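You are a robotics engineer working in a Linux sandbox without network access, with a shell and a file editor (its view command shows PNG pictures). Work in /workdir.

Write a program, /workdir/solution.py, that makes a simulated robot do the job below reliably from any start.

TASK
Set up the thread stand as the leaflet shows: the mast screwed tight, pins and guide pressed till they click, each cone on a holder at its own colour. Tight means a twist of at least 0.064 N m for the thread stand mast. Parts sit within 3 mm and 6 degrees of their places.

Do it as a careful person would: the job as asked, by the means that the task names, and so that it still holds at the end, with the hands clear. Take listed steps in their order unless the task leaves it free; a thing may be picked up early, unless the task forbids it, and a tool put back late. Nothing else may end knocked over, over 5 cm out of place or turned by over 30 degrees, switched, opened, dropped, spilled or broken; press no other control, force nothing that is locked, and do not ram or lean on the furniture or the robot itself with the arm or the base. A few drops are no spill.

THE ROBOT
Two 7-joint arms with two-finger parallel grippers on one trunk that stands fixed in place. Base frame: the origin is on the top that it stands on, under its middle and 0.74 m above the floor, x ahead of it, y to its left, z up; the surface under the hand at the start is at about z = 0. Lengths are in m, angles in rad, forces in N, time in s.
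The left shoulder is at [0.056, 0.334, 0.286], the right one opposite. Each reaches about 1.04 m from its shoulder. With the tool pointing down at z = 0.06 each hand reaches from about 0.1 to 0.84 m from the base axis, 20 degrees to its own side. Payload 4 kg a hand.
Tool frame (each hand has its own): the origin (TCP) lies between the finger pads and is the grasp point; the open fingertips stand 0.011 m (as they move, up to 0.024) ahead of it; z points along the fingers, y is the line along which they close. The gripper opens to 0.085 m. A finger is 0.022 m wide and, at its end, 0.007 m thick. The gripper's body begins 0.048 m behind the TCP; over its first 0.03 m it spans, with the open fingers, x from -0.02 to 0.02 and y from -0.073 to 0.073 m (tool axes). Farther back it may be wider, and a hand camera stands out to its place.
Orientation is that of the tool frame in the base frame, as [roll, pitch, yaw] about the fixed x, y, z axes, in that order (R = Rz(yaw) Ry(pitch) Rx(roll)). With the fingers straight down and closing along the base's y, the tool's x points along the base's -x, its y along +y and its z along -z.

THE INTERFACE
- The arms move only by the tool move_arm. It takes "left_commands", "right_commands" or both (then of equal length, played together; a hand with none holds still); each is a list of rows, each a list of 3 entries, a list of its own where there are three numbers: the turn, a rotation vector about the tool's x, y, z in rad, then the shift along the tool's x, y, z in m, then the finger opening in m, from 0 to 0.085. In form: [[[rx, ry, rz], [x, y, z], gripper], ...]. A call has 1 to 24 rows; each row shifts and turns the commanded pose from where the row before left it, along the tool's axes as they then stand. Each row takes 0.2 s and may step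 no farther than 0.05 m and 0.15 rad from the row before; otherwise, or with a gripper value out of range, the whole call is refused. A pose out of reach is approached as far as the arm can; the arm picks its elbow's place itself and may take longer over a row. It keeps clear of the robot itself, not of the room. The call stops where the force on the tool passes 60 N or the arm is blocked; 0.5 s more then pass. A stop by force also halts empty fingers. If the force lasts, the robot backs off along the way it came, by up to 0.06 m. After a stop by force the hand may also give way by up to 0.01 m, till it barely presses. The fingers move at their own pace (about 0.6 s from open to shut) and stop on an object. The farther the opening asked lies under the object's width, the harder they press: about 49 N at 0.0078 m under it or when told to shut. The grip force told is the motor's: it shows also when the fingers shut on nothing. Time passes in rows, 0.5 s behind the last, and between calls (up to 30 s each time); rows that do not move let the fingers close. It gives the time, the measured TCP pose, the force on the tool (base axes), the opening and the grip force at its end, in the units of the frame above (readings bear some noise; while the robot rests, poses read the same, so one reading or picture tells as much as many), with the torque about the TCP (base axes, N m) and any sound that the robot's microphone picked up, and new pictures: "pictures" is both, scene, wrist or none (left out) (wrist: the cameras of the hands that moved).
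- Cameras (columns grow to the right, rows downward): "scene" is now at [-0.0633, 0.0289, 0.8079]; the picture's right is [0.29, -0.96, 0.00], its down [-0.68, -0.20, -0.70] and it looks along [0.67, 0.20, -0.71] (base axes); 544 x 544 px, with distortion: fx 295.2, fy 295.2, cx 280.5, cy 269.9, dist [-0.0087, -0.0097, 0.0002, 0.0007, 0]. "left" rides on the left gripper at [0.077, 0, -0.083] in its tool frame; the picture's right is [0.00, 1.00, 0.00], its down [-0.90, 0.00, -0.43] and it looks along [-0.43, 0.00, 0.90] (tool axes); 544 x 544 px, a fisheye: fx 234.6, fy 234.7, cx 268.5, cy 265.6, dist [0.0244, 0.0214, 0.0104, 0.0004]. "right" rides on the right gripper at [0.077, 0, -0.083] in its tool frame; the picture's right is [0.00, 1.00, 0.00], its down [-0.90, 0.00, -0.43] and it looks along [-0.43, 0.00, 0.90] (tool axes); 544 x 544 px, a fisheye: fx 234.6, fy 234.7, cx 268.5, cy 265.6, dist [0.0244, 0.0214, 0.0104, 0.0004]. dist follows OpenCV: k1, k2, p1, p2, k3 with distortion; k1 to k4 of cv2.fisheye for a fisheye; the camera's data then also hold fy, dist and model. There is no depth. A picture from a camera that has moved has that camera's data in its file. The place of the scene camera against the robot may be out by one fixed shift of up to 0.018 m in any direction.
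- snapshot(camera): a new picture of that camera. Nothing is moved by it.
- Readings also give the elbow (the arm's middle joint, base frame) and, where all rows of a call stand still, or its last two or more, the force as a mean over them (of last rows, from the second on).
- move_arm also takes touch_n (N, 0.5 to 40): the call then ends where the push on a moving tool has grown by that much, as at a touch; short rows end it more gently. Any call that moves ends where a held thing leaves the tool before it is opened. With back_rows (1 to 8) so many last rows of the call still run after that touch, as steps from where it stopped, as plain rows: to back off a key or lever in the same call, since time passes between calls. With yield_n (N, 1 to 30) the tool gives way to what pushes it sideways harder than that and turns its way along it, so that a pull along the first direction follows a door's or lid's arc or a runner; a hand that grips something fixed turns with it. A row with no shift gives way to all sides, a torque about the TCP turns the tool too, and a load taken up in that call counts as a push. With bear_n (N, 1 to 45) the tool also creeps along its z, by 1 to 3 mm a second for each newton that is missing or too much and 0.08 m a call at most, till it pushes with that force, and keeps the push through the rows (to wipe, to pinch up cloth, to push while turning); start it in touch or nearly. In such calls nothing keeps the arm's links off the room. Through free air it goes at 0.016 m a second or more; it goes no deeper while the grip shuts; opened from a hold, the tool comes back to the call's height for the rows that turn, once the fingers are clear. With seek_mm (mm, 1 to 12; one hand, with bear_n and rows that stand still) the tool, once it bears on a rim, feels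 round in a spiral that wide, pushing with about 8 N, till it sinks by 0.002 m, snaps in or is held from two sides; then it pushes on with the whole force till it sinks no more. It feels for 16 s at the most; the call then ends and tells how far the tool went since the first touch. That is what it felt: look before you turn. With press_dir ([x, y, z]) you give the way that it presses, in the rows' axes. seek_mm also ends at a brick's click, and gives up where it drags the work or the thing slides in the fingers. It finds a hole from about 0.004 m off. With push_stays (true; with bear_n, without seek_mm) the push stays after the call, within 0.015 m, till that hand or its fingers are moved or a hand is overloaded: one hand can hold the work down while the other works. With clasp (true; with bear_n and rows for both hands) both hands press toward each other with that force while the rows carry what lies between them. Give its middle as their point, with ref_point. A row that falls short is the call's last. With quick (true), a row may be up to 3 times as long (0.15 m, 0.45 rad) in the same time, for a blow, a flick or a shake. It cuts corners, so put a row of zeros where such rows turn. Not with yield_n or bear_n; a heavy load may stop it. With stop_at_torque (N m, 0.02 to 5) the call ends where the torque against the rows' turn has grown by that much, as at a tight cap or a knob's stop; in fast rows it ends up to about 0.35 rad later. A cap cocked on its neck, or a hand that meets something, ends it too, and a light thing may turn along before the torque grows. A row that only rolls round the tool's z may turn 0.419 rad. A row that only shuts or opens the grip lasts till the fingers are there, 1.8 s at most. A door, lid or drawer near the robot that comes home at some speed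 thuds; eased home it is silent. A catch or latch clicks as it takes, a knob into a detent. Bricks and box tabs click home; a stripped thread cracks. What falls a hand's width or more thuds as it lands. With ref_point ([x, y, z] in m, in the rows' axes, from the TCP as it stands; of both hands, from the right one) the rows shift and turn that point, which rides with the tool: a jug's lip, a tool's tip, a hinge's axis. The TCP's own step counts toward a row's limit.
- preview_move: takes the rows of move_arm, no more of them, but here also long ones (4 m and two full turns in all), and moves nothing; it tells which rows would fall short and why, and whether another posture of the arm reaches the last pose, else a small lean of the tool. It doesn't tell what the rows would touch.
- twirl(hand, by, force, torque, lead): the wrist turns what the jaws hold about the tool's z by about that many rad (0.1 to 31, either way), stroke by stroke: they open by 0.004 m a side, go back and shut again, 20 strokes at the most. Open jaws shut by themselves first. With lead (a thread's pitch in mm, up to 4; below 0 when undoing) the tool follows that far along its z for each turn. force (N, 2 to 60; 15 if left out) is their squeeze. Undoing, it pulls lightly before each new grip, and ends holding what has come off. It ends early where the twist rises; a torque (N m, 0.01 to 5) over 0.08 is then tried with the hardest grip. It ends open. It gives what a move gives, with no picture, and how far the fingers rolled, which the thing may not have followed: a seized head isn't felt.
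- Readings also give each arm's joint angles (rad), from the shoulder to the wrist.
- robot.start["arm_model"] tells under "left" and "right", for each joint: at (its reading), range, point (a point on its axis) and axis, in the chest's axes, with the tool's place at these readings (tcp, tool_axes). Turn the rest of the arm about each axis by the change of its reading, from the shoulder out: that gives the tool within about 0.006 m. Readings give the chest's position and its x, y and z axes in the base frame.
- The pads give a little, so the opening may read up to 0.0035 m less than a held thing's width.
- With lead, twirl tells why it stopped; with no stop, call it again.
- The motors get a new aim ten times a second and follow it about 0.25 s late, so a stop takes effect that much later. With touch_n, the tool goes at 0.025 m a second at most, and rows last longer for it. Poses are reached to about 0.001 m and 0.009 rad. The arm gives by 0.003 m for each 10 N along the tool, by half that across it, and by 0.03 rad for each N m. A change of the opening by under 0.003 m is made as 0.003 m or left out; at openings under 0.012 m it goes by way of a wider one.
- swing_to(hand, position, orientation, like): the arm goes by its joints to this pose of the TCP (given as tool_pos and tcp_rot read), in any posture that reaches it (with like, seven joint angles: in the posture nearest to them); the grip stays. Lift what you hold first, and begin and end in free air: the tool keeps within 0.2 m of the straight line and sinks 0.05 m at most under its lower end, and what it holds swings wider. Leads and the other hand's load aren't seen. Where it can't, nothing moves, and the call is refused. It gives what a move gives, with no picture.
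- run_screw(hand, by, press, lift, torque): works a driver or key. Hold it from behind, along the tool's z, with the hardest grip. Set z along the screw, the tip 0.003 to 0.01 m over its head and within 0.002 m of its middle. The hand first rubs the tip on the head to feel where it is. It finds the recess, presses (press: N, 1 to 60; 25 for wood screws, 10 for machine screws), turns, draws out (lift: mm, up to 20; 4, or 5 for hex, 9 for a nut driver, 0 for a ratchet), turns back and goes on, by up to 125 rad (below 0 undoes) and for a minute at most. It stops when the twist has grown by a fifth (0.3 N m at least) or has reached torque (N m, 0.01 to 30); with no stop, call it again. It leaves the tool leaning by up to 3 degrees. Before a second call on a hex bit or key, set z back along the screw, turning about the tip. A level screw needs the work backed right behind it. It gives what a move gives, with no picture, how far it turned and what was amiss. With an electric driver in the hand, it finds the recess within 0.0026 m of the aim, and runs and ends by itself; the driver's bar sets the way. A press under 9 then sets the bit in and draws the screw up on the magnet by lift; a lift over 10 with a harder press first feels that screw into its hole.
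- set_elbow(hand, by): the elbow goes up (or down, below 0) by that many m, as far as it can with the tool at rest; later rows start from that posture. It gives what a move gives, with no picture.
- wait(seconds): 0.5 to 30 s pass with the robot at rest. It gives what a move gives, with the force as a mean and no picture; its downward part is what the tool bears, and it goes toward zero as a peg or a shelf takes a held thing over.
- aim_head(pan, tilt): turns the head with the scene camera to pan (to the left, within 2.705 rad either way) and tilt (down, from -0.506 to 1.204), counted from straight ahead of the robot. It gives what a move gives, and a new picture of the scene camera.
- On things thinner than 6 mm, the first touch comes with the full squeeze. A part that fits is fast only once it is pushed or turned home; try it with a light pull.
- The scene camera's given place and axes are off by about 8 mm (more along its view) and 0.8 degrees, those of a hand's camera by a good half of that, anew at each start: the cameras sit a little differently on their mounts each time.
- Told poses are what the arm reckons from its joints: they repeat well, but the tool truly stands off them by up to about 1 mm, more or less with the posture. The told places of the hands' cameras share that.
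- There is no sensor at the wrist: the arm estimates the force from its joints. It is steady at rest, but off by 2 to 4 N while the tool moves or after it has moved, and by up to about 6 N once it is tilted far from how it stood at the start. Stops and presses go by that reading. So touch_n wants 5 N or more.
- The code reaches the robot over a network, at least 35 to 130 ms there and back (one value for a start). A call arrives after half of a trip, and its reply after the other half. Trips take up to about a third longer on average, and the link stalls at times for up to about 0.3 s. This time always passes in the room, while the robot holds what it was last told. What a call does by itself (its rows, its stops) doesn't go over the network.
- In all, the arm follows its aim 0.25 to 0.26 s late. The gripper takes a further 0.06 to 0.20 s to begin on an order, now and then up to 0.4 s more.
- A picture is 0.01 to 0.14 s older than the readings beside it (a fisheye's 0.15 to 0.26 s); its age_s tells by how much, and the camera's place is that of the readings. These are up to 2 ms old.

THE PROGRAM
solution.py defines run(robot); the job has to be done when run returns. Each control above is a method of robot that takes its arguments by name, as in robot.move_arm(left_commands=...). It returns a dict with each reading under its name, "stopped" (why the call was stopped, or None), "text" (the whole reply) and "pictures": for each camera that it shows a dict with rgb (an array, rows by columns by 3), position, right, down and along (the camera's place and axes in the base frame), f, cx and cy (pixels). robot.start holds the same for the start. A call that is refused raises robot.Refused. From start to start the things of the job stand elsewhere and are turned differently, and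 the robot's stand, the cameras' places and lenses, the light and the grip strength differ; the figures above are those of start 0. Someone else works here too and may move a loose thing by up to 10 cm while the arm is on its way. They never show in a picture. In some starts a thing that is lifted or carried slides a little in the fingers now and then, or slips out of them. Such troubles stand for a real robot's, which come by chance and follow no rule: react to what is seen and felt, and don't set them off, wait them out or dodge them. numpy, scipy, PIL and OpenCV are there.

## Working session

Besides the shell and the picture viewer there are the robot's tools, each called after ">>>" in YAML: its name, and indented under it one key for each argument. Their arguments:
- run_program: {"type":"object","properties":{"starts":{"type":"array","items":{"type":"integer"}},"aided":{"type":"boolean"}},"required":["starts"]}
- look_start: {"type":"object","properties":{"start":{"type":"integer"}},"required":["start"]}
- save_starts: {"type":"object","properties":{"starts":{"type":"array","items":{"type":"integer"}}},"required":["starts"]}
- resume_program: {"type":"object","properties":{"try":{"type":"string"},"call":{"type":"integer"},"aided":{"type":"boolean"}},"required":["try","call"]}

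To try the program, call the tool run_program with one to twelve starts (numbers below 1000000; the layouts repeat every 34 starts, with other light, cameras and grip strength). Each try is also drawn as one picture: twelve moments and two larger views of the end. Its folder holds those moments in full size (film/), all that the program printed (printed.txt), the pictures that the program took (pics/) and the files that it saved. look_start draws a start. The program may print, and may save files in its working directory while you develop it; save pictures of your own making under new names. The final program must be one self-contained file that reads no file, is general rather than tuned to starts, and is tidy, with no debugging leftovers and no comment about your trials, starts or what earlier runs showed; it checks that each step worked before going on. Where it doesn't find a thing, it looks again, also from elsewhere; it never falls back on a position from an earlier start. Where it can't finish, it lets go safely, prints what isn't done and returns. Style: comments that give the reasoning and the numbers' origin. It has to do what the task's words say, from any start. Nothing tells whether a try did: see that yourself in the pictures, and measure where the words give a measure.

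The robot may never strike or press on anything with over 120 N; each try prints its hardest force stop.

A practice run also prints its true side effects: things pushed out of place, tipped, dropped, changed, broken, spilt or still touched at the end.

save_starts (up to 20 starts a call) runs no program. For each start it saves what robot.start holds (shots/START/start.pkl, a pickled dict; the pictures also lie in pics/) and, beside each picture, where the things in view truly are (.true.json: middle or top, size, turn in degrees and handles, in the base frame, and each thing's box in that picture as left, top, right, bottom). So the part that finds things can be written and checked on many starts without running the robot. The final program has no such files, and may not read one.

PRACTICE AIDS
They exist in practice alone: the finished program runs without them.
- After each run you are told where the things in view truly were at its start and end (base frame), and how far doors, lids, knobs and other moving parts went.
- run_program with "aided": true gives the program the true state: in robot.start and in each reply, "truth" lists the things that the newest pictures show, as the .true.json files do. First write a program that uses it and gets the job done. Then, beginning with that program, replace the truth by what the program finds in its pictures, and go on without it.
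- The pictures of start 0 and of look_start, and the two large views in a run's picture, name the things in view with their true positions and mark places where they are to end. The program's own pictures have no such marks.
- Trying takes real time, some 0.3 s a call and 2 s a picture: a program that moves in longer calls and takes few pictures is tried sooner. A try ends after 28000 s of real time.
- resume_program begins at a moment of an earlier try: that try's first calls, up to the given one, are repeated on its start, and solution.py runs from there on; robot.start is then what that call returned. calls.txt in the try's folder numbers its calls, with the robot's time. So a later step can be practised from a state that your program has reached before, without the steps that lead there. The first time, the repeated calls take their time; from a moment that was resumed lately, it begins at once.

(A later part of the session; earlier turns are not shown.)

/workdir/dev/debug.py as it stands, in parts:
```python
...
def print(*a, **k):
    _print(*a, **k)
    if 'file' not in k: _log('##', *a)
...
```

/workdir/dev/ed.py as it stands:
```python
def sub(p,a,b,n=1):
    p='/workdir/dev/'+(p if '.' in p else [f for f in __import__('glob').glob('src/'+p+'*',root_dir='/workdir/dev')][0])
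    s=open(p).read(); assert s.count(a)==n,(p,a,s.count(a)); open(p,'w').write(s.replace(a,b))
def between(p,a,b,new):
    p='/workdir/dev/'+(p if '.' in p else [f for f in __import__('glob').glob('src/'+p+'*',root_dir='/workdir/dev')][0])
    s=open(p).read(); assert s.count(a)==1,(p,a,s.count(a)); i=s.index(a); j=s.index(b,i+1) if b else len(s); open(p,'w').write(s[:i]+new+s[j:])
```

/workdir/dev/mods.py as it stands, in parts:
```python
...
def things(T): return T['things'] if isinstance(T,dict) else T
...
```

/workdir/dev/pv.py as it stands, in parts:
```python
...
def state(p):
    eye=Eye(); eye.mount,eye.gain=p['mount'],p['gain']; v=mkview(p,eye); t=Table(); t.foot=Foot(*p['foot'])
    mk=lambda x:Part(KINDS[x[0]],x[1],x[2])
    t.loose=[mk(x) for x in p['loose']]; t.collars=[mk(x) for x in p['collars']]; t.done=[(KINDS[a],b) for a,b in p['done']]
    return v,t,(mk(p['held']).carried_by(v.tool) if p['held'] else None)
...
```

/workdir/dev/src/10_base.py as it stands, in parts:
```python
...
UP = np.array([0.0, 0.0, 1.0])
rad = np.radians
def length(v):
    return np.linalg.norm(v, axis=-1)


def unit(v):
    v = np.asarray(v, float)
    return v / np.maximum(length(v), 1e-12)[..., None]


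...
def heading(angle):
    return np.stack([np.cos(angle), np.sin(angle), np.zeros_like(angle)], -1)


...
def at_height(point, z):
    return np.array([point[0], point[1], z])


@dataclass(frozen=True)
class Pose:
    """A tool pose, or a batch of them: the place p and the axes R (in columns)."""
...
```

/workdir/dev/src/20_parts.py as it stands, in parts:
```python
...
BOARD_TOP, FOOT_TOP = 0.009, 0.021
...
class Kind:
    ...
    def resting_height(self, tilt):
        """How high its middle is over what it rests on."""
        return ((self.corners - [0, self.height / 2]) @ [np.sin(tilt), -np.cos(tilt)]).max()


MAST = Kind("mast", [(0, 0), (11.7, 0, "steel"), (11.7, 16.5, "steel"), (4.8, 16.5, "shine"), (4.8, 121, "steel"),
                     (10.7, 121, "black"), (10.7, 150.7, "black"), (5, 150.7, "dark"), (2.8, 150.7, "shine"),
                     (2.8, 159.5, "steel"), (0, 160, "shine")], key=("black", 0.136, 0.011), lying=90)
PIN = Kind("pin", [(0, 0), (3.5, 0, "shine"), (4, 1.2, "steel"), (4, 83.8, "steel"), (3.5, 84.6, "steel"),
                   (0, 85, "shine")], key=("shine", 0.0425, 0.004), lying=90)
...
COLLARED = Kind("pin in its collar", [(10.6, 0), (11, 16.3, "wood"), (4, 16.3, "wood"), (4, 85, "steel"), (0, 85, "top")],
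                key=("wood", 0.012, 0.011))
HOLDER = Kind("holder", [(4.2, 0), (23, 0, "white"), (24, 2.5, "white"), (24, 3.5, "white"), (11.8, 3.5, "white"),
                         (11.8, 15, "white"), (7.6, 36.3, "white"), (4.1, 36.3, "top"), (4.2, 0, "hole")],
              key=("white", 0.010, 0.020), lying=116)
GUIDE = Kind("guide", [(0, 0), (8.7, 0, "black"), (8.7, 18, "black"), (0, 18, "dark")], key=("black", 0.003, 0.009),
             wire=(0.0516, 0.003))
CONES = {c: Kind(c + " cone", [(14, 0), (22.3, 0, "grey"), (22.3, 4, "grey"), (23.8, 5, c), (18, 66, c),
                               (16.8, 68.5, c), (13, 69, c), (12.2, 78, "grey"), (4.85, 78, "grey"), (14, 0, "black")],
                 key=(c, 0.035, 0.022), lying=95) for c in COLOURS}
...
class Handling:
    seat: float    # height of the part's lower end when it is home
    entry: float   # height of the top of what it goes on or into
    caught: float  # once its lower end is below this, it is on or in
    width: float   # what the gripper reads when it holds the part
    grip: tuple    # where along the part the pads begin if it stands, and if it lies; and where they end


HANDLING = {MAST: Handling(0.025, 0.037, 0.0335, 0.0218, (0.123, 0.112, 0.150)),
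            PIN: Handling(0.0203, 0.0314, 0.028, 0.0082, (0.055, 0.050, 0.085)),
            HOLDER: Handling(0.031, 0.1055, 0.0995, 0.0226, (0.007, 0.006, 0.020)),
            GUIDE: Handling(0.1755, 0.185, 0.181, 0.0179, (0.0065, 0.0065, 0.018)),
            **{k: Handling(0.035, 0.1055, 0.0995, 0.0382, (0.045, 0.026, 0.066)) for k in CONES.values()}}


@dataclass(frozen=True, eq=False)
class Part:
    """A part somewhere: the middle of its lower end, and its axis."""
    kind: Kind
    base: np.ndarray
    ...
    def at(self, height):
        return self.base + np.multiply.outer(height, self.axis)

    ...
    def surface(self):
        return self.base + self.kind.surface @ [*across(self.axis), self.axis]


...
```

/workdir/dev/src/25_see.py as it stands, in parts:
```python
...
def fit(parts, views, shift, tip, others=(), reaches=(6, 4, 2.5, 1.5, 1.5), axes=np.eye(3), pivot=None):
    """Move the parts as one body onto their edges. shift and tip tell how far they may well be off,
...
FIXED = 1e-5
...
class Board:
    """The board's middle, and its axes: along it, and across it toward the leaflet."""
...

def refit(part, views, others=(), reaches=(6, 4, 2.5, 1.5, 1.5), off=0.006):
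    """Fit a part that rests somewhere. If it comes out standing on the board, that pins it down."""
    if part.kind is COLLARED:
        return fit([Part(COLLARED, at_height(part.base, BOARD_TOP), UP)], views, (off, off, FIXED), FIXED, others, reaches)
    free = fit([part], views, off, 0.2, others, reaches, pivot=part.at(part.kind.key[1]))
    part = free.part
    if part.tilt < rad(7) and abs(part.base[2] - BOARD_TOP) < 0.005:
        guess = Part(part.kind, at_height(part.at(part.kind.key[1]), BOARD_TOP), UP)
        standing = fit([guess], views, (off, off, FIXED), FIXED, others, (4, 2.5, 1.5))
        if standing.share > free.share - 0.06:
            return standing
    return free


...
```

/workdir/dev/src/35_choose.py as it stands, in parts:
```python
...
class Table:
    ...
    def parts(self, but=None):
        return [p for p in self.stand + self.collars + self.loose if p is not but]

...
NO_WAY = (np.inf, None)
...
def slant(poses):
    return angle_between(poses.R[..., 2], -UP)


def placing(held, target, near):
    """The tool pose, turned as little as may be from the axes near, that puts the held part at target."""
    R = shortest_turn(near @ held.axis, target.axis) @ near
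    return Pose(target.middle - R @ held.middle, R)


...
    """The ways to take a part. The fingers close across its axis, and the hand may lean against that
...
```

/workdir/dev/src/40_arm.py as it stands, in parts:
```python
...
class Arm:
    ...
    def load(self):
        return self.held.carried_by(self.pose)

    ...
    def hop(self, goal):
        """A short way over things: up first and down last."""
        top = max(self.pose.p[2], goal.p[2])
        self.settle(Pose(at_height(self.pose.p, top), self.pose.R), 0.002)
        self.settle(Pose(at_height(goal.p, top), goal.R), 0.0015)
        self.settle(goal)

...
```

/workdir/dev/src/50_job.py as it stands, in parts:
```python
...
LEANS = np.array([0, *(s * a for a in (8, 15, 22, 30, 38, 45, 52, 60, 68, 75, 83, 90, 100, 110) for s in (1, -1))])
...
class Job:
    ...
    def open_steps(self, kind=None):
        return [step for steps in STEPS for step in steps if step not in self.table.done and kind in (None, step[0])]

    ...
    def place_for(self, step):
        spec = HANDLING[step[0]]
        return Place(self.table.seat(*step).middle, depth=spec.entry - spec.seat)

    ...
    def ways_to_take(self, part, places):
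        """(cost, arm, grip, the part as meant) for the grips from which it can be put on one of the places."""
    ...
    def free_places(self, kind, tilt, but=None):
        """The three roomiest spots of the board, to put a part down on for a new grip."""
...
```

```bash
        room = np.min([length((spots - p.middle)[:, :2]) - (0.06 if p.kind.wire else 0.03) for p in table.parts(but)]
                      + [length((spots - table.foot.centre)[:, :2]) - FOOT_RADIUS, -table.board.outside(spots)], 0)
        places = []
        for _ in range(3):
            spot = spots[room.argmax()]
            places.append(Place(spot + UP * kind.resting_height(tilt), tilt))
            room[length(spots - spot) < 0.06] = -np.inf
        return places

    # -- taking, carrying, putting down ----------------------------------------------------------
    def take(self, listed, ways):
        table, spec = self.table, HANDLING[listed.kind]
        for _, arm, grip, part in itertools.islice(ways, 5):
            arm.opening = spec.width + APPROACH_GAP
            if self.travel(arm, backed_off(grip)):
                break
        else:
            raise Trouble(f"the hand found no way to the {listed.kind.name}")
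        table.loose[table.loose.index(listed)] = part
        self.hint, views = part.middle, []
        for at_the_part in (False, True):
            views.append(arm.look())
            if not at_the_part:
                self.follow_foot(views[0])
                self.follow_others(views[0], but=part)
            seen = self.locate(part, views)
            if seen is None or length(seen.middle - part.middle) > 0.008 or angle_between(seen.axis, part.axis) > 0.2:
                table.loose.remove(part)
                table.loose += [seen] if seen else []
                self.add_found(part.kind, views[-1:], part.middle, 0.16)
                raise Trouble(f"the {part.kind.name} is not where it was")
            grip = above_floor(table, placing(part.held_in(grip), seen, grip.R), spec.width)
            table.loose[table.loose.index(part)] = part = seen
            if not at_the_part:
                arm.settle(backed_off(grip), 0.0015)
                arm.feel_to(grip)
            arm.settle(grip, 0.0006)
        arm.grip(0.0)
        table.loose.remove(part)
        if abs(arm.width - spec.width) > 0.005:
            arm.grip(spec.width + APPROACH_GAP)
            raise Trouble(f"the fingers did not close on the {part.kind.name} as they should")
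        held = part.held_in(arm.pose)
        axis = unit(held.axis * [1, 0, 1])   # the fingers centre and square it
        arm.held = Part(part.kind, held.middle * [1, 0, 1] - axis * part.kind.height / 2, axis)
        arm.move(arm.pose.shifted(LIFT * UP), step=0.008)
        return arm

    def follow_load(self, arm, view):
        """A held pin is a dark mirror and can't be made out; its length is felt instead."""
        if arm.held.kind is not PIN:
            found = track(arm.load, view)
            if found.support < 0.35:
                raise Trouble(f"the {arm.held.kind.name} is not in the fingers as it should be")
            arm.held = found.part.held_in(arm.pose)

    def carry(self, arm, places):
        """Take the load to over one of the places. Returns that place."""
        for _, pose, place in itertools.islice(self.ways_to_put(arm, arm.held, places), 6):
            if self.travel(arm, pose.shifted(UP * (place.depth + HOVER))):
                return place
        raise Trouble(f"there is no way to carry the {arm.held.kind.name} there")

    def put_down(self, arm, places):
        """Put the load down on the board, to be taken anew."""
        place = self.carry(arm, places)
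        with suppress(Trouble):
            self.follow_load(arm, arm.look())
        kind, lying = arm.held.kind, unit(at_height(arm.load.axis, 0))
        axis = UP * np.cos(place.tilt) + lying * np.sin(place.tilt)
        target = Part(kind, place.middle - axis * kind.height / 2, axis)
        arm.hop(placing(arm.held, target, arm.pose.R).shifted(HOVER * UP))
        arm.lower(HOVER + 0.012)
        arm.ease()
        arm.let_go()
        self.hint = place.middle
        if kind is not PIN:   # that one falls over, and is looked for
            self.table.loose.append(target)
        arm.rise(0.06)

    # -- putting together ------------------------------------------------------------------------
    def aim(self, arm, step):
        """Measure the load and its seat in one view, so that the camera's errors cancel. Returns the tool
        pose that seats the load, or None if the hand is not nearly over that pose."""
        view = arm.look()
        self.follow_load(arm, view)
        seen = self.follow_foot(view, [arm.load])
        seat = self.table.seat(*step)
        if step[0] is GUIDE:   # the mast's own knob tells best where its tip is
            mast, *others = self.table.stand
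            found = fit([mast], [view], (0.002, 0.002, FIXED), 0.01, [*others, arm.load], pivot=mast.at(0.15))
            if found.share > 0.5:
                seat, seen = replace(seat, base=at_height(found.part.at(0.16), seat.base[2])), True
        if not seen:
            raise Trouble("the stand is not where it was")
        goal = placing(arm.held, seat, arm.pose.R)
        shift, angle = apart(arm.pose, Pose(at_height(goal.p, arm.pose.p[2]), goal.R))
        return goal if shift < 0.012 and angle < 0.1 else None

    def feel_length(self, arm, goal):
        """Touch the flat top of the boss with the pin, beside the hole: that tells how far the pin stands
        out of the fingers. Returns the goal put right by that."""
        spec = HANDLING[PIN]
        beside = 0.0078 * unit(at_height(goal.R[:, 1], 0))
        beside *= np.sign(beside @ (goal.p - self.table.foot.centre))   # away from the mast
        arm.hop(Pose(at_height(goal.p + beside, arm.pose.p[2]), goal.R))
        arm.lower(arm.load.base[2] - spec.entry + 0.008)
        slid = arm.load.base[2] - spec.entry
        if slid < -0.005:
            raise Trouble("the pin is not in the fingers as it should be")
        arm.held = arm.load.moved(-slid * UP).held_in(arm.pose)
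        return goal.shifted(slid * UP)

    def feel_in(self, arm, goal):
        """Lower the load till it is on or in its mate. Where it lands on the rim, try next to there."""
        spec = HANDLING[arm.held.kind]
        over = spec.entry - spec.seat + 0.003
        sideways = unit(at_height(goal.R[:, 1], 0))
        spacing = 0.003 if over > 0.05 else 0.0015   # holders and cones have wide mouths
        rim = spec.entry
        for x, y in FEELING:
            arm.hop(goal.shifted(spacing * (x * np.cross(sideways, UP) + y * sideways) + (over + rim - spec.entry) * UP))
            landed = arm.lower(arm.load.base[2] - spec.seat + 0.008)
            height = arm.load.base[2]
            if not landed or height < spec.seat - 0.004:
                break
            if arm.clicked or height < spec.caught + rim - spec.entry:
                if height > spec.seat + 0.008:   # a bore that is a little askew binds on the pin
                    arm.lower(height - spec.seat + 0.004, force=16)
                return
            rim = max(rim, height)   # higher than expected if the load has slid down since the last look
            arm.ease()
        raise Trouble(f"the {arm.held.kind.name} would not go on")

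    def put_on(self, arm, steps):
        """Put the load on the handiest of its places."""
        kind, spec = arm.held.kind, HANDLING[arm.held.kind]
        depth = spec.entry - spec.seat
        for _ in range(3):
            places = [self.place_for(step) for step in steps]
            step = steps[places.index(self.carry(arm, places))]
            goal = self.aim(arm, step)
            if goal and kind is PIN:
                goal = self.feel_length(arm, goal)
            elif goal:
                arm.hop(goal.shifted((depth + 0.004) * UP))
                goal = self.aim(arm, step)
            if goal:
                break
        else:
            raise Trouble(f"the {kind.name} could not be lined up")
        arm.clicked = False
        self.feel_in(arm, goal)
        if kind in (PIN, GUIDE):   # a pin begins to slide through the fingers at about 30 N
            arm.press(24 if kind is PIN else HARDEST, arm.pose.p[2] - depth)
        arm.ease()
        arm.let_go()
        self.table.done.append(step)
        self.slack = step if kind is MAST or kind in (PIN, GUIDE) and not arm.clicked else None
        arm.rise(max(goal.p[2] + max(depth, 0.028) + HOVER - arm.pose.p[2], 0))
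        if not self.slack and not arm.clicked:
            view = arm.look()
            self.follow_foot(view)
            if not self.is_seated(step, [view]):
                self.take_back(step)

    def take_back(self, step):
        """The step's part is not on its seat after all."""
        self.table.done.remove(step)
        self.slack, self.hint = None, self.table.seat(*step).middle
        raise Trouble(f"the {called(step)} is not on its seat")

    def look_at_stand(self, arm, point):
        """Look at the stand from where the hand is. Returns the view, and the point as it has moved with the foot."""
        view, before = arm.look(), self.table.foot.centre
        self.follow_foot(view)
        if length(self.table.foot.centre - before) > 0.008:
            raise Trouble("the stand is not where it was")
        return view, point + self.table.foot.centre - before

    def press_home(self, step):
        """Press on the top of a pin or the guide with the shut fingers till it clicks."""
        kind = step[0]
        on_top = self.table.seat(*step).at(kind.height + fingertip(0))
        arm = self.reach_over(on_top + 0.03 * UP, 0.0)
        _, on_top = self.look_at_stand(arm, on_top)
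        arm.hop(Pose(on_top + 0.016 * UP, arm.pose.R))
        arm.clicked = False
        felt = arm.lower(0.02)
        if felt:
            arm.press(HARDEST, on_top[2] - 0.005)
        home = felt and (arm.clicked or arm.pose.p[2] < on_top[2] + 0.002)
        arm.rise(0.03)
        if not felt:
            self.take_back(step)
        if not home:
            raise Trouble(f"the {called(step)} did not click")

    def screw_tight(self, step):
        """Take the knob from straight above and turn it till the twist rises: four turns of 1.25 mm."""
        opening, on_knob = HANDLING[MAST].width + APPROACH_GAP, at_height(self.table.foot.centre, 0.172)
        arm = self.reach_over(on_knob + 0.055 * UP, opening)
        view, on_knob = self.look_at_stand(arm, on_knob)
        mast = self.table.seat(*step).moved(0.003 * UP)
        if fit([mast], [view], (0.001, 0.001, 0.003), 0.03, pivot=mast.base).share < 0.4:
            self.take_back(step)
        grip = Pose(on_knob, arm.pose.R)
        arm.settle(grip.shifted(0.055 * UP), 0.001)
        arm.feel_to(grip)
        arm.settle(grip)
        stops = 0
        for _ in range(5):   # a second stop right after the first shows that it was no passing stiffness
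            stops += "twist" in str(arm.note(self.robot.twirl(hand=arm.side, by=31, force=15, torque=TWIST, lead=1.25)))
            if stops == 2:
                break
        arm.grip(opening)
        arm.rise(0.055)
        view, _ = self.look_at_stand(arm, on_knob)
        if stops < 2 or not self.is_seated(step, [view]):
            raise Trouble("the mast did not screw down")

    def next_part(self):
        """Deal with one part of the leaflet's present step: the most awkward one, while all places are free."""
        table = self.table
        present = next(steps for steps in STEPS if self.open_steps()[0] in steps)
        for kind in [kind for kind, _ in present if self.missing(kind)]:
            return self.find(kind)
        choices = []
        for part in [p for p in table.loose if any(p.kind is kind for kind, _ in present)]:
            steps = self.open_steps(part.kind)
            ways = self.ways_to_take(part, [self.place_for(step) for step in steps])
            best = next(ways, NO_WAY)
            choices.append((best[0], part, steps, itertools.chain([best], ways)))
        cost, part, steps, ways = max(choices, key=lambda c: c[0] if c[0] < 6 else -1)
        if cost < 6:
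            return self.put_on(self.take(part, ways), steps)
        # No grip suits both where it is and where it goes: stand it on the board, or else turn it there.
        for tilt in (0.0, rad(part.kind.lying or 0))[part.kind is PIN:]:
            places = self.free_places(part.kind, tilt, but=part)
            if next(self.ways_to_take(part, places), NO_WAY)[0] < 8:
                return self.put_down(self.take(part, self.ways_to_take(part, places)), places)
        table.loose.remove(part)   # it may have been seen wrongly
        raise Trouble(f"the {part.kind.name} is out of reach")

    def come_free(self):
        """After trouble: draw back, and put down what is held; a pin aslant, so that it falls a known way."""
        for arm in self.arms:
            if not arm.parked:
                with suppress(Trouble):
                    arm.rise(np.clip(0.2 - arm.pose.p[2], 0.02, 0.08 if arm.held else 0.06))
            for tilt in rad((90, 45) if arm.held and arm.held.kind is PIN else (0, 90)):
                if arm.held:
                    with suppress(Trouble):
                        self.put_down(arm, self.free_places(arm.held.kind, tilt))
            if arm.held:
                with suppress(Trouble):
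                    arm.lower(arm.load.middle[2])
                    arm.let_go()
                    arm.rise(0.06)

    def work(self):
        troubles, most_done = 0, 0
        while self.open_steps() or self.slack:
            try:
                if not self.workers:
                    self.get_ready()
                elif self.slack:
                    (self.screw_tight if self.slack[0] is MAST else self.press_home)(self.slack)
                    self.slack = None
                else:
                    self.next_part()
            except Trouble as trouble:
                print(f"{trouble}; trying again")
                if isinstance(trouble, Dropped):
                    self.hint = trouble.part.middle
                self.come_free()
            troubles += 1
            if len(self.table.done) > most_done and not self.slack:
                troubles, most_done = 0, len(self.table.done)
            if troubles > MOST_TROUBLES:
                raise Trouble("too many goes at one step")


def run(robot):
    job = Job(robot)
    try:
        job.work()
    except (Trouble, robot.Refused) as trouble:
        print(f"giving up: {trouble}")
        job.come_free()
    for arm in job.arms:
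        job.park(arm)
    undone = [called(step) for step in job.open_steps()] + ([f"fastening the {called(job.slack)}"] if job.slack else [])
    print("not done: " + ", ".join(undone) if undone else "the thread stand is set up")
E
python - <<'E'
from ed import *
sub('10','import itertools\n','import itertools\nfrom contextlib import suppress\n')
sub('40','''    def swing_home(self):''','''    def climb(self):
        """To parking height, drawing in toward the shoulder as far as the reach asks."""
        for _ in range(2):
            self.rise(np.clip(self.parking.p[2] - self.pose.p[2], 0, 0.08))
        out = at_height(self.pose.p - self.shoulder, 0)
        self.move(Pose(at_height(self.shoulder + unit(out) * np.clip(length(out), 0.3, 0.55), self.parking.p[2]), self.pose.R))

    def swing_home(self):''')
sub('35','def grips(table, side, part, leans, then):','''def above_floor(table, poses, opening):
    """The poses, raised where the fingertips would come within 2 mm of the floor."""
    fingers = poses.world(hand_corners(opening).reshape(8, -1, 3)[:, [0, 3]].reshape(-1, 3))
    return poses.shifted(np.multiply.outer(np.maximum(table.floor(fingers) + 0.002 - fingers[..., 2], 0).max(-1), UP))


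def grips(table, side, part, others, leans, then):''')
between('35','''    fingers = poses.world(hand_corners(spec.width)''','''    line = poses.local''','''    poses = above_floor(table, poses, spec.width)
''')
sub('35','table.obstacles(table.parts(but=part)), spec','table.obstacles(others), spec')
sub('35','poses.shifted(0.03 * UP))]','poses.shifted(LIFT * UP))]')
sub('35','grip.shifted(0.03 * UP), *leg','grip.shifted(LIFT * UP), *leg')
sub('35','HOVER = 0.026','LIFT = 0.04     # straight up after a grip: out of a collar 16 mm deep, with room for a slide\nHOVER = 0.026')
sub('25','''def believed(found):''','''def stands(pin, views, others):
    """Whether an upright pin is there. It has no colour to go by, only its two sides and its top."""
    seeing = sorted((v for v in views if v.sees(pin.middle[None])[0]), key=lambda v: length(v.camera.p - pin.middle))
    found = [fit([pin], [view], (0.002, 0.002, FIXED), FIXED, others, (3, 1.5)).support for view in seeing[:4]]
    return np.mean(found or 0) > 0.4


def believed(found):''')
E
cat > t10.py <<'E'
from pv import *
# pins in collars: present / absent; lying pins
for run,pairs in (('019_start0',(32,34,36,38,40)),('019_start20',(33,35,37,39)),('020_start0',(31,33,35,37)),('020_start6',(33,35,37,39)),('020_start8',(43,))):
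    P=load(f'/workdir/runs/{run}/pics.pkl')
    for i in pairs:
        if i+1>=len(P): continue
        (v,t,_),(w,_,_)=state(P[i]),state(P[i+1]); w.eye=v.eye; V=[v,w]; T=things(P[i]['truth'])+things(P[i+1]['truth']); o=[]
        for c in t.collars:
            pin=replace(c,kind=PIN); there=any('pin' in x['name'] and length(x['centre']-pin.middle)<.01 for x in T)
            o.append('%s:%s'%('Y' if there else 'n','/'.join('%.2f'%fit([pin],[u],(.002,.002,FIXED),FIXED,t.collars+t.stand,(3,1.5)).support for u in V if u.sees(pin.middle[None])[0])))
        t0=time.time(); near=(v.tool.p+w.tool.p)/2; F=[]
        for lv in (.0045,.024): F+=search(PIN,V,near,.25,t.parts()+F,2,np.any,lv)
        print(run[2:],i,*o,'|',*['%s %.2f'%(vs_truth(f,T),refit(f,V).share) for f in F],'%.1fs'%(time.time()-t0))
E
python t10.py
```

```text
9.2 True;-0.8 False;30.1 False;7.4 True;5.0 True;9.0 True;41.3 True;8.2 True;8.8 True;10.5 True;8.8 True;8.6 True;10.7 True;44.6 True;8.4 True;9.5 True;9.0 True;27.0 True;12.9 True;7.2 True;7.4 True;47.3 True;-2.9 True;9.1 True;8.3 True;8.6 True;9.8 True;37.1 True;8.0 True;8.2 True;11.9 True;
9_start0 32 n:0.36/0.22 n:0.38 Y:0.85/0.85 | [-1.3 -0.1  0.5] tilt 90/90 0.92 0.7s
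9_start0 34 n:0.18/0.45 n:0.17/0.28 Y:0.91/0.61 | [-1.1 -0.7  0.7] tilt 87/90 0.89 0.4s
9_start0 36 n:0.35/0.13 n:0.46/0.15 Y:0.85/0.66 | [-1.9  0.3  1.4] tilt 91/90 0.77 0.6s
9_start0 38 n: n:0.35/0.65 Y:0.96/0.62 | [ 0.6 -2.9 -1.9] tilt 85/90 0.80 0.5s
9_start0 40 n:0.29/0.32 n:0.16/0.46 Y:0.78/0.62 | [-5.  -1.2 -1.6] tilt 90/90 0.89 0.5s
9_start20 33 n:0.34 n:0.36/0.26 Y:0.88/0.96 | [ 0.8 -0.9  1.5] tilt 88/90 0.91 2.3s
9_start20 35 n:0.28/0.44 n:0.27/0.28 Y:0.94/0.83 | [ 0.9 -0.3  1.2] tilt 90/90 0.82 2.1s
9_start20 37 n:0.25/0.26 n:0.43/0.33 Y:0.77/0.83 | [ -8.1  -4.2 -14.5] tilt 95/90 0.50 [-1.  -2.  -0.5] tilt 86/90 0.55 1.0s
9_start20 39 n: n:0.37 Y:0.67 | 0.4s
0_start0 31 n:0.33/0.17 n:0.34 Y:0.81/0.96 | [ 0.3 -0.2  0.2] tilt 92/90 0.79 0.9s
0_start0 33 n:0.20/0.33 n:0.27/0.30 Y:0.95/0.61 | [ 0.1 -1.8  0.8] tilt 87/90 0.79 0.7s
0_start0 35 n:0.33/0.17 n:0.45/0.13 Y:0.82/0.95 | [-0.4  0.7 -0.2] tilt 95/90 0.75 0.7s
0_start0 37 n: n:0.33/0.62 Y:1.00/0.70 | 0.3s
0_start6 33 n:0.35/0.37 n:0.40/0.30 n:0.46/0.17 | [-0.8 -1.1  1.1] tilt 89/90 0.78 2.6s
0_start6 35 n:0.35/0.46 n:0.39/0.26 n:0.39/0.30 | [-0.8 -0.7  1.1] tilt 90/90 0.94 2.5s
0_start6 37 n:0.44/0.26 n:0.35 n:0.32 | [-0.6 -1.5  1.1] tilt 91/90 0.82 1.1s
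0_start8 43 n:0.22/0.40 n:0.12 n:0.31/0.39 | 0.3s
```

```bash
cd /workdir/dev; python - <<'E'
from ed import *
sub('25','np.mean(found or 0) > 0.4','np.mean(found or 0) > 0.58   # 0.2 to 0.5 over an empty collar, else 0.65 or more')
between('25','def refit(','''

def stands(''','''def refit(part, views, others=(), reaches=(6, 4, 2.5, 1.5, 1.5), off=0.006):
    """Fit a part that rests somewhere. If it comes out standing or lying on a level, that pins it down."""
    kind = part.kind
    if kind is COLLARED:
        return fit([Part(kind, at_height(part.base, BOARD_TOP), UP)], views, (off, off, FIXED), FIXED, others, reaches)
    free = fit([part], views, off, 0.2, others, reaches, pivot=part.at(kind.key[1]))
    part = free.part
    tilt = rad(kind.lying) if kind.lying and part.lies else 0.0
    level = min((0.0, BOARD_TOP, FOOT_TOP), key=lambda z: abs(z + kind.resting_height(tilt) - part.middle[2]))
    middle = at_height(part.middle, level + kind.resting_height(tilt))
    if abs(part.tilt - tilt) < rad(7) and length(middle - part.middle) < 0.005:
        resting = fit([posed(kind, middle, tilt, part.axis)], views, (off, off, FIXED), (FIXED, FIXED, 0.1), others, (4, 2.5, 1.5))
        if resting.support > free.support - 0.06:
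            return resting
    return free
''')
sub('20','''@dataclass(frozen=True)
class Foot:''','''def posed(kind, middle, tilt, toward):
    """A part with its middle there, and its top tilted toward that side."""
    axis = UP * np.cos(tilt) + unit(at_height(toward, 0)) * np.sin(tilt)
    return Part(kind, middle - axis * kind.height / 2, axis)


@dataclass(frozen=True)
class Foot:''')
between('50','''        kind, lying = arm.held.kind, unit''','''        arm.hop(placing(arm.held, target''','''        target = posed(arm.held.kind, place.middle, place.tilt, arm.load.axis)
''')
sub('50','if kind is not PIN:   # that one','if target.kind is not PIN:   # that one')
E
cat > t11.py <<'E'
from pv import *
class R: start={f'{s}_{k}':v for s in ('left','right') for k,v in dict(tcp_rot=[3.14,0,3.14],tool_pos=[.4,0,.3],grip_width=.08,force=[0,0,0]).items()}
rng=np.random.default_rng(1)
def mk(run,kind):
    P=load(f'/workdir/runs/{run}/pics.pkl'); p=[p for p in P if p.get('held') and p['held'][0].endswith(kind)][0]
    v,t,h=state(p); b=[x for q in P for x in things(q['truth'] or []) if 'board' in x['name']][0]
    bd=Board(np.r_[b['centre'][:2],BOARD_TOP],heading(rad(b['yaw'])),heading(rad(b['yaw']+90))); t.board=bd
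    j=Job(R); j.table=t; j.workers=j.arms
    for a in j.arms: a.parked=True
    return j,h.kind
if __name__=='__main__':
  for kind in sys.argv[1:]:
    for run in ('020_start1','020_start4'):
        j,k=mk(run,kind); t=j.table; out=[]; t0=time.time()
        while len(out)<12:
            c=t.board.centre+rng.uniform(-.3,.3)*t.board.along+rng.uniform(-.17,.12)*t.board.toward_leaflet
            part=posed(k,at_height(c,BOARD_TOP+k.resting_height(rad(k.lying))),rad(k.lying),heading(rng.uniform(0,7)))
            if length((part.surface-t.foot.centre)[:,:2]).min()<.09 or min(length(q.surface[::5,None]-part.surface[::9]).min() for q in t.parts())<.006: continue
            t.loose.append(part); w=next(j.ways_to_take(part,[j.place_for(s) for s in j.open_steps(k)]),None)
            if w and w[0]<6: out.append('%.1f/%.0f'%(w[0],np.degrees(slant(w[2]))))
            else: out.append('('+','.join('%.1f'%next(j.ways_to_take(part,j.free_places(k,tl,but=part)),NO_WAY)[0] for tl in (0,rad(k.lying)))+')')
            t.loose.remove(part)
        print(kind,*out,'%.0fs'%(time.time()-t0))
E
python t11.py pin holder mast cone
```

```text
pin (inf,inf) 3.4/30 4.1/7 3.2/30 (inf,inf) 5.3/22 2.9/30 2.9/30 3.9/30 4.2/22 3.0/22 2.9/30 6s
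pin (inf,inf) 3.9/38 3.1/15 4.4/22 2.8/30 4.6/15 2.9/30 2.9/30 5.7/7 (inf,4.9) 3.2/15 5.2/38 5s
holder (inf,5.6) (inf,5.4) (inf,inf) (inf,inf) (inf,inf) (inf,6.2) (inf,inf) (inf,5.4) (inf,6.2) (inf,inf) (inf,inf) (inf,inf) 7s
holder (inf,inf) (inf,inf) (inf,inf) (inf,inf) (inf,inf) (inf,inf) (inf,inf) (inf,inf) (inf,inf) (inf,5.3) (inf,6.0) (inf,inf) 4s
mast (inf,inf) 3.4/19 (inf,inf) 4.4/12 (inf,inf) 3.1/15 (inf,inf) 2.8/25 (inf,inf) 3.2/19 (inf,inf) 2.4/38 2s
mast 2.2/45 4.9/12 3.1/19 (inf,inf) 3.0/25 3.7/14 4.5/30 (inf,inf) 2.7/22 5.0/12 2.7/30 (inf,inf) 1s
cone 3.2/23 2.6/37 4.5/24 2.5/44 2.9/29 (inf,9.1) 2.5/44 3.6/12 2.4/50 2.5/51 3.8/43 4.5/24 4s
cone (inf,inf) 4.3/20 2.6/44 3.5/20 3.5/27 3.2/20 (inf,6.5) 3.6/23 3.2/29 4.2/23 3.5/23 3.7/23 3s
```

```bash
cd /workdir/dev; python - <<'E'
from ed import *
sub('50','''        for tilt in (0.0, rad(part.kind.lying or 0))[part.kind is PIN:]:
''','''        for tilt in rad(HANDLING[part.kind].put_down):
''')
sub('50','''            for tilt in rad((90, 45) if arm.held and arm.held.kind is PIN else (0, 90)):
''','''            for tilt in rad(HANDLING[arm.held.kind].put_down if arm.held else ()):
''')
sub('50','''put down what is held; a pin aslant, so that it falls a known way."""''','''put down what is held."""''')
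sub('50','''        if target.kind is not PIN:   # that one falls over, and is looked for
''','''        if round(np.degrees(place.tilt)) in (0, target.kind.lying):   # else it topples, and is looked for
''')
between('20','''    grip: tuple ''','''

@dataclass(frozen=True, eq=False)
class Part''','''    grip: tuple    # where along the part the pads begin if it stands, and if it lies; and where they end
    put_down: tuple  # the tilts, in degrees, at which it may be let go on the board, the best first


# Let go at 45 degrees, a pin topples a known way, and a holder rocks upright on its wide flange.
HANDLING = {MAST: Handling(0.025, 0.037, 0.0335, 0.0218, (0.123, 0.112, 0.150), (0, 90)),
            PIN: Handling(0.0203, 0.0314, 0.028, 0.0082, (0.055, 0.050, 0.085), (90, 45)),
            HOLDER: Handling(0.031, 0.1055, 0.0995, 0.0226, (0.007, 0.006, 0.020), (0, 20, 45, 116)),
            GUIDE: Handling(0.1755, 0.185, 0.181, 0.0179, (0.0065, 0.0065, 0.018), (0,)),
            **{k: Handling(0.035, 0.1055, 0.0995, 0.0382, (0.045, 0.026, 0.066), (0, 18, 95)) for k in CONES.values()}}
''')
sub('t11.py','''for tl in (0,rad(k.lying)))+')')''','''for tl in rad(HANDLING[k].put_down))+'|%.1f r%.2f'%(min(next(grips(t,a.side,part,t.parts(part),LEANS,lambda h:0),NO_WAY)[0] for a in j.arms),min(length((part.middle-a.shoulder)[:2]) for a in j.arms))+')')''')
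E
python t11.py pin holder mast | sed 's/inf/-/g'
```

```text
pin (-,-|- r0.37) 3.4/30 4.1/7 3.2/30 (-,-|- r0.63) 5.3/22 2.9/30 2.9/30 3.9/30 4.2/22 3.0/22 2.9/30 5s
pin (-,-|- r0.44) 3.9/38 3.1/15 4.4/22 2.8/30 4.6/15 2.9/30 2.9/30 5.7/7 (4.9,4.9|4.7 r0.26) 3.2/15 5.2/38 5s
holder (-,-,4.1,5.6|3.8 r0.50) (-,3.8,3.8,5.4|3.5 r0.43) (-,6.9,5.6,-|5.3 r0.38) (-,-,-,-|- r0.47) (-,-,-,-|- r0.52) (-,-,4.7,6.2|4.5 r0.55) (-,-,-,-|- r0.75) (-,7.6,4.9,5.4|4.7 r0.54) (-,5.1,5.1,6.2|4.9 r0.45) (-,-,-,-|- r0.75) (-,-,-,-|- r0.28) (-,-,-,-|- r0.35) 11s
holder (-,-,-,-|- r0.47) (-,-,-,-|- r0.41) (-,6.7,6.6,-|6.3 r0.62) (-,-,-,-|- r0.67) (-,-,-,-|- r0.22) (-,-,-,-|- r0.25) (-,-,-,-|- r0.42) (-,-,-,-|- r0.40) (-,-,-,-|- r0.80) (-,4.1,4.1,5.3|3.8 r0.40) (-,-,4.9,6.0|4.7 r0.46) (-,-,-,-|- r0.24) 8s
mast (-,-|- r0.77) 3.4/19 (-,-|- r0.77) 4.4/12 (-,-|- r0.29) 3.1/15 (-,-|- r0.72) 2.8/25 (-,-|- r0.45) 3.2/19 (-,-|- r0.42) 2.4/38 2s
mast 2.2/45 4.9/12 3.1/19 (-,-|- r0.23) 3.0/25 3.7/14 4.5/30 (-,-|- r0.34) 2.7/22 5.0/12 2.7/30 (-,-|- r0.49) 1s
```

```bash
cd /workdir/dev; ls -la . src; wc -l src/*; cat build.sh; cat ed.py; cat lg.sh
```

```text
.:
total 2284
drwxr-xr-x 3 agent agent    4096 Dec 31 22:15 .
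drwxr-xr-x 7 agent agent    4096 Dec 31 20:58 ..
-rw-r--r-- 1 agent agent 1590555 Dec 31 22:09 a.png
-rw-r--r-- 1 agent agent  391080 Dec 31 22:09 b.png
-rwxr-xr-x 1 agent agent     197 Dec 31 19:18 build.sh
-rw-r--r-- 1 agent agent    2711 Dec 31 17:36 cal0.py
-rw-r--r-- 1 agent agent    2070 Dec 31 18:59 cal16.pkl
-rw-r--r-- 1 agent agent    2450 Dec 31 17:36 cam.py
-rw-r--r-- 1 agent agent     943 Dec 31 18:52 col.py
-rw-r--r-- 1 agent agent     686 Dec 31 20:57 crop.py
-rw-r--r-- 1 agent agent    5764 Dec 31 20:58 debug.py
-rw-r--r-- 1 agent agent     176 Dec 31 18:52 e0L.npy
-rw-r--r-- 1 agent agent     526 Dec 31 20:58 ed.py
-rw-r--r-- 1 agent agent     822 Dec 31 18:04 hv.py
-rw-r--r-- 1 agent agent   11732 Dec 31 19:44 inst.pkl
-rw-r--r-- 1 agent agent     733 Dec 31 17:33 kin.py
-rw-r--r-- 1 agent agent  198550 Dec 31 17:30 layouts.png
-rwxr-xr-x 1 agent agent     179 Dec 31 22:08 lg.sh
-rw-r--r-- 1 agent agent     384 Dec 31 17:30 lib0.py
-rw-r--r-- 1 agent agent    2216 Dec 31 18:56 mods.py
-rw-r--r-- 1 agent agent     542 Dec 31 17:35 mont.py
-rw-r--r-- 1 agent agent    3921 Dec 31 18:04 mot.py
-rw-r--r-- 1 agent agent    1516 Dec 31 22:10 pv.py
-rw-r--r-- 1 agent agent    2872 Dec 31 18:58 shape.py
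drwxr-xr-x 2 agent agent    4096 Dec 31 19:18 src
-rw-r--r-- 1 agent agent     396 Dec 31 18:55 t1.py
-rw-r--r-- 1 agent agent    1034 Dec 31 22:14 t10.py
-rw-r--r-- 1 agent agent    1802 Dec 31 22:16 t11.py
-rw-r--r-- 1 agent agent    1317 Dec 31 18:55 t2.py
-rw-r--r-- 1 agent agent     913 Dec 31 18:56 t3.py
-rw-r--r-- 1 agent agent     790 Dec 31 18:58 t4.py
-rw-r--r-- 1 agent agent     677 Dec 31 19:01 t5.py
-rw-r--r-- 1 agent agent    1207 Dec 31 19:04 t6.py
-rw-r--r-- 1 agent agent    3237 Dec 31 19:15 t7.py
-rw-r--r-- 1 agent agent     918 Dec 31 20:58 t8.py
-rw-r--r-- 1 agent agent    1582 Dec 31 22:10 t9.py
-rw-r--r-- 1 agent agent     497 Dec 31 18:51 v16.py

src:
total 120
drwxr-xr-x 2 agent agent  4096 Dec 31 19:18 .
drwxr-xr-x 3 agent agent  4096 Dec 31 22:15 ..
-rw-r--r-- 1 agent agent  2686 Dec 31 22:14 10_base.py
-rw-r--r-- 1 agent agent  9417 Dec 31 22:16 20_parts.py
-rw-r--r-- 1 agent agent 25594 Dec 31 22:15 25_see.py
-rw-r--r-- 1 agent agent  4736 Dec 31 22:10 30_plan.py
-rw-r--r-- 1 agent agent 12047 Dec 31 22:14 35_choose.py
-rw-r--r-- 1 agent agent  8413 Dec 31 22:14 40_arm.py
-rw-r--r-- 1 agent agent 28850 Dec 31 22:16 50_job.py
-rw-r--r-- 1 agent agent  2826 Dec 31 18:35 collect1.py
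  104 src/10_base.py
  178 src/20_parts.py
  482 src/25_see.py
   89 src/30_plan.py
  227 src/35_choose.py
  188 src/40_arm.py
  549 src/50_job.py
   46 src/collect1.py
 1863 total
#!/bin/sh
cd /workdir/dev
cat src/[0-9]*.py > ../solution.py
[ "$1" = final ] || cat debug.py >> ../solution.py
python -m py_compile ../solution.py && rm -rf ../__pycache__ && wc -l ../solution.py
def sub(p,a,b,n=1):
    p='/workdir/dev/'+(p if '.' in p else [f for f in __import__('glob').glob('src/'+p+'*',root_dir='/workdir/dev')][0])
    s=open(p).read(); assert s.count(a)==n,(p,a,s.count(a)); open(p,'w').write(s.replace(a,b))
def between(p,a,b,new):
    p='/workdir/dev/'+(p if '.' in p else [f for f in __import__('glob').glob('src/'+p+'*',root_dir='/workdir/dev')][0])
    s=open(p).read(); assert s.count(a)==1,(p,a,s.count(a)); i=s.index(a); j=s.index(b,i+1) if b else len(s); open(p,'w').write(s[:i]+new+s[j:])
#!/bin/sh
# lg.sh RUN from to : compact log
awk -v a=$2 -v b=$3 '$1>=a && $1<=b' /workdir/runs/$1/log.txt | grep -v "foot True\|search pin$" | sed 's/  */ /g' | cut -c1-${4:-150}
```

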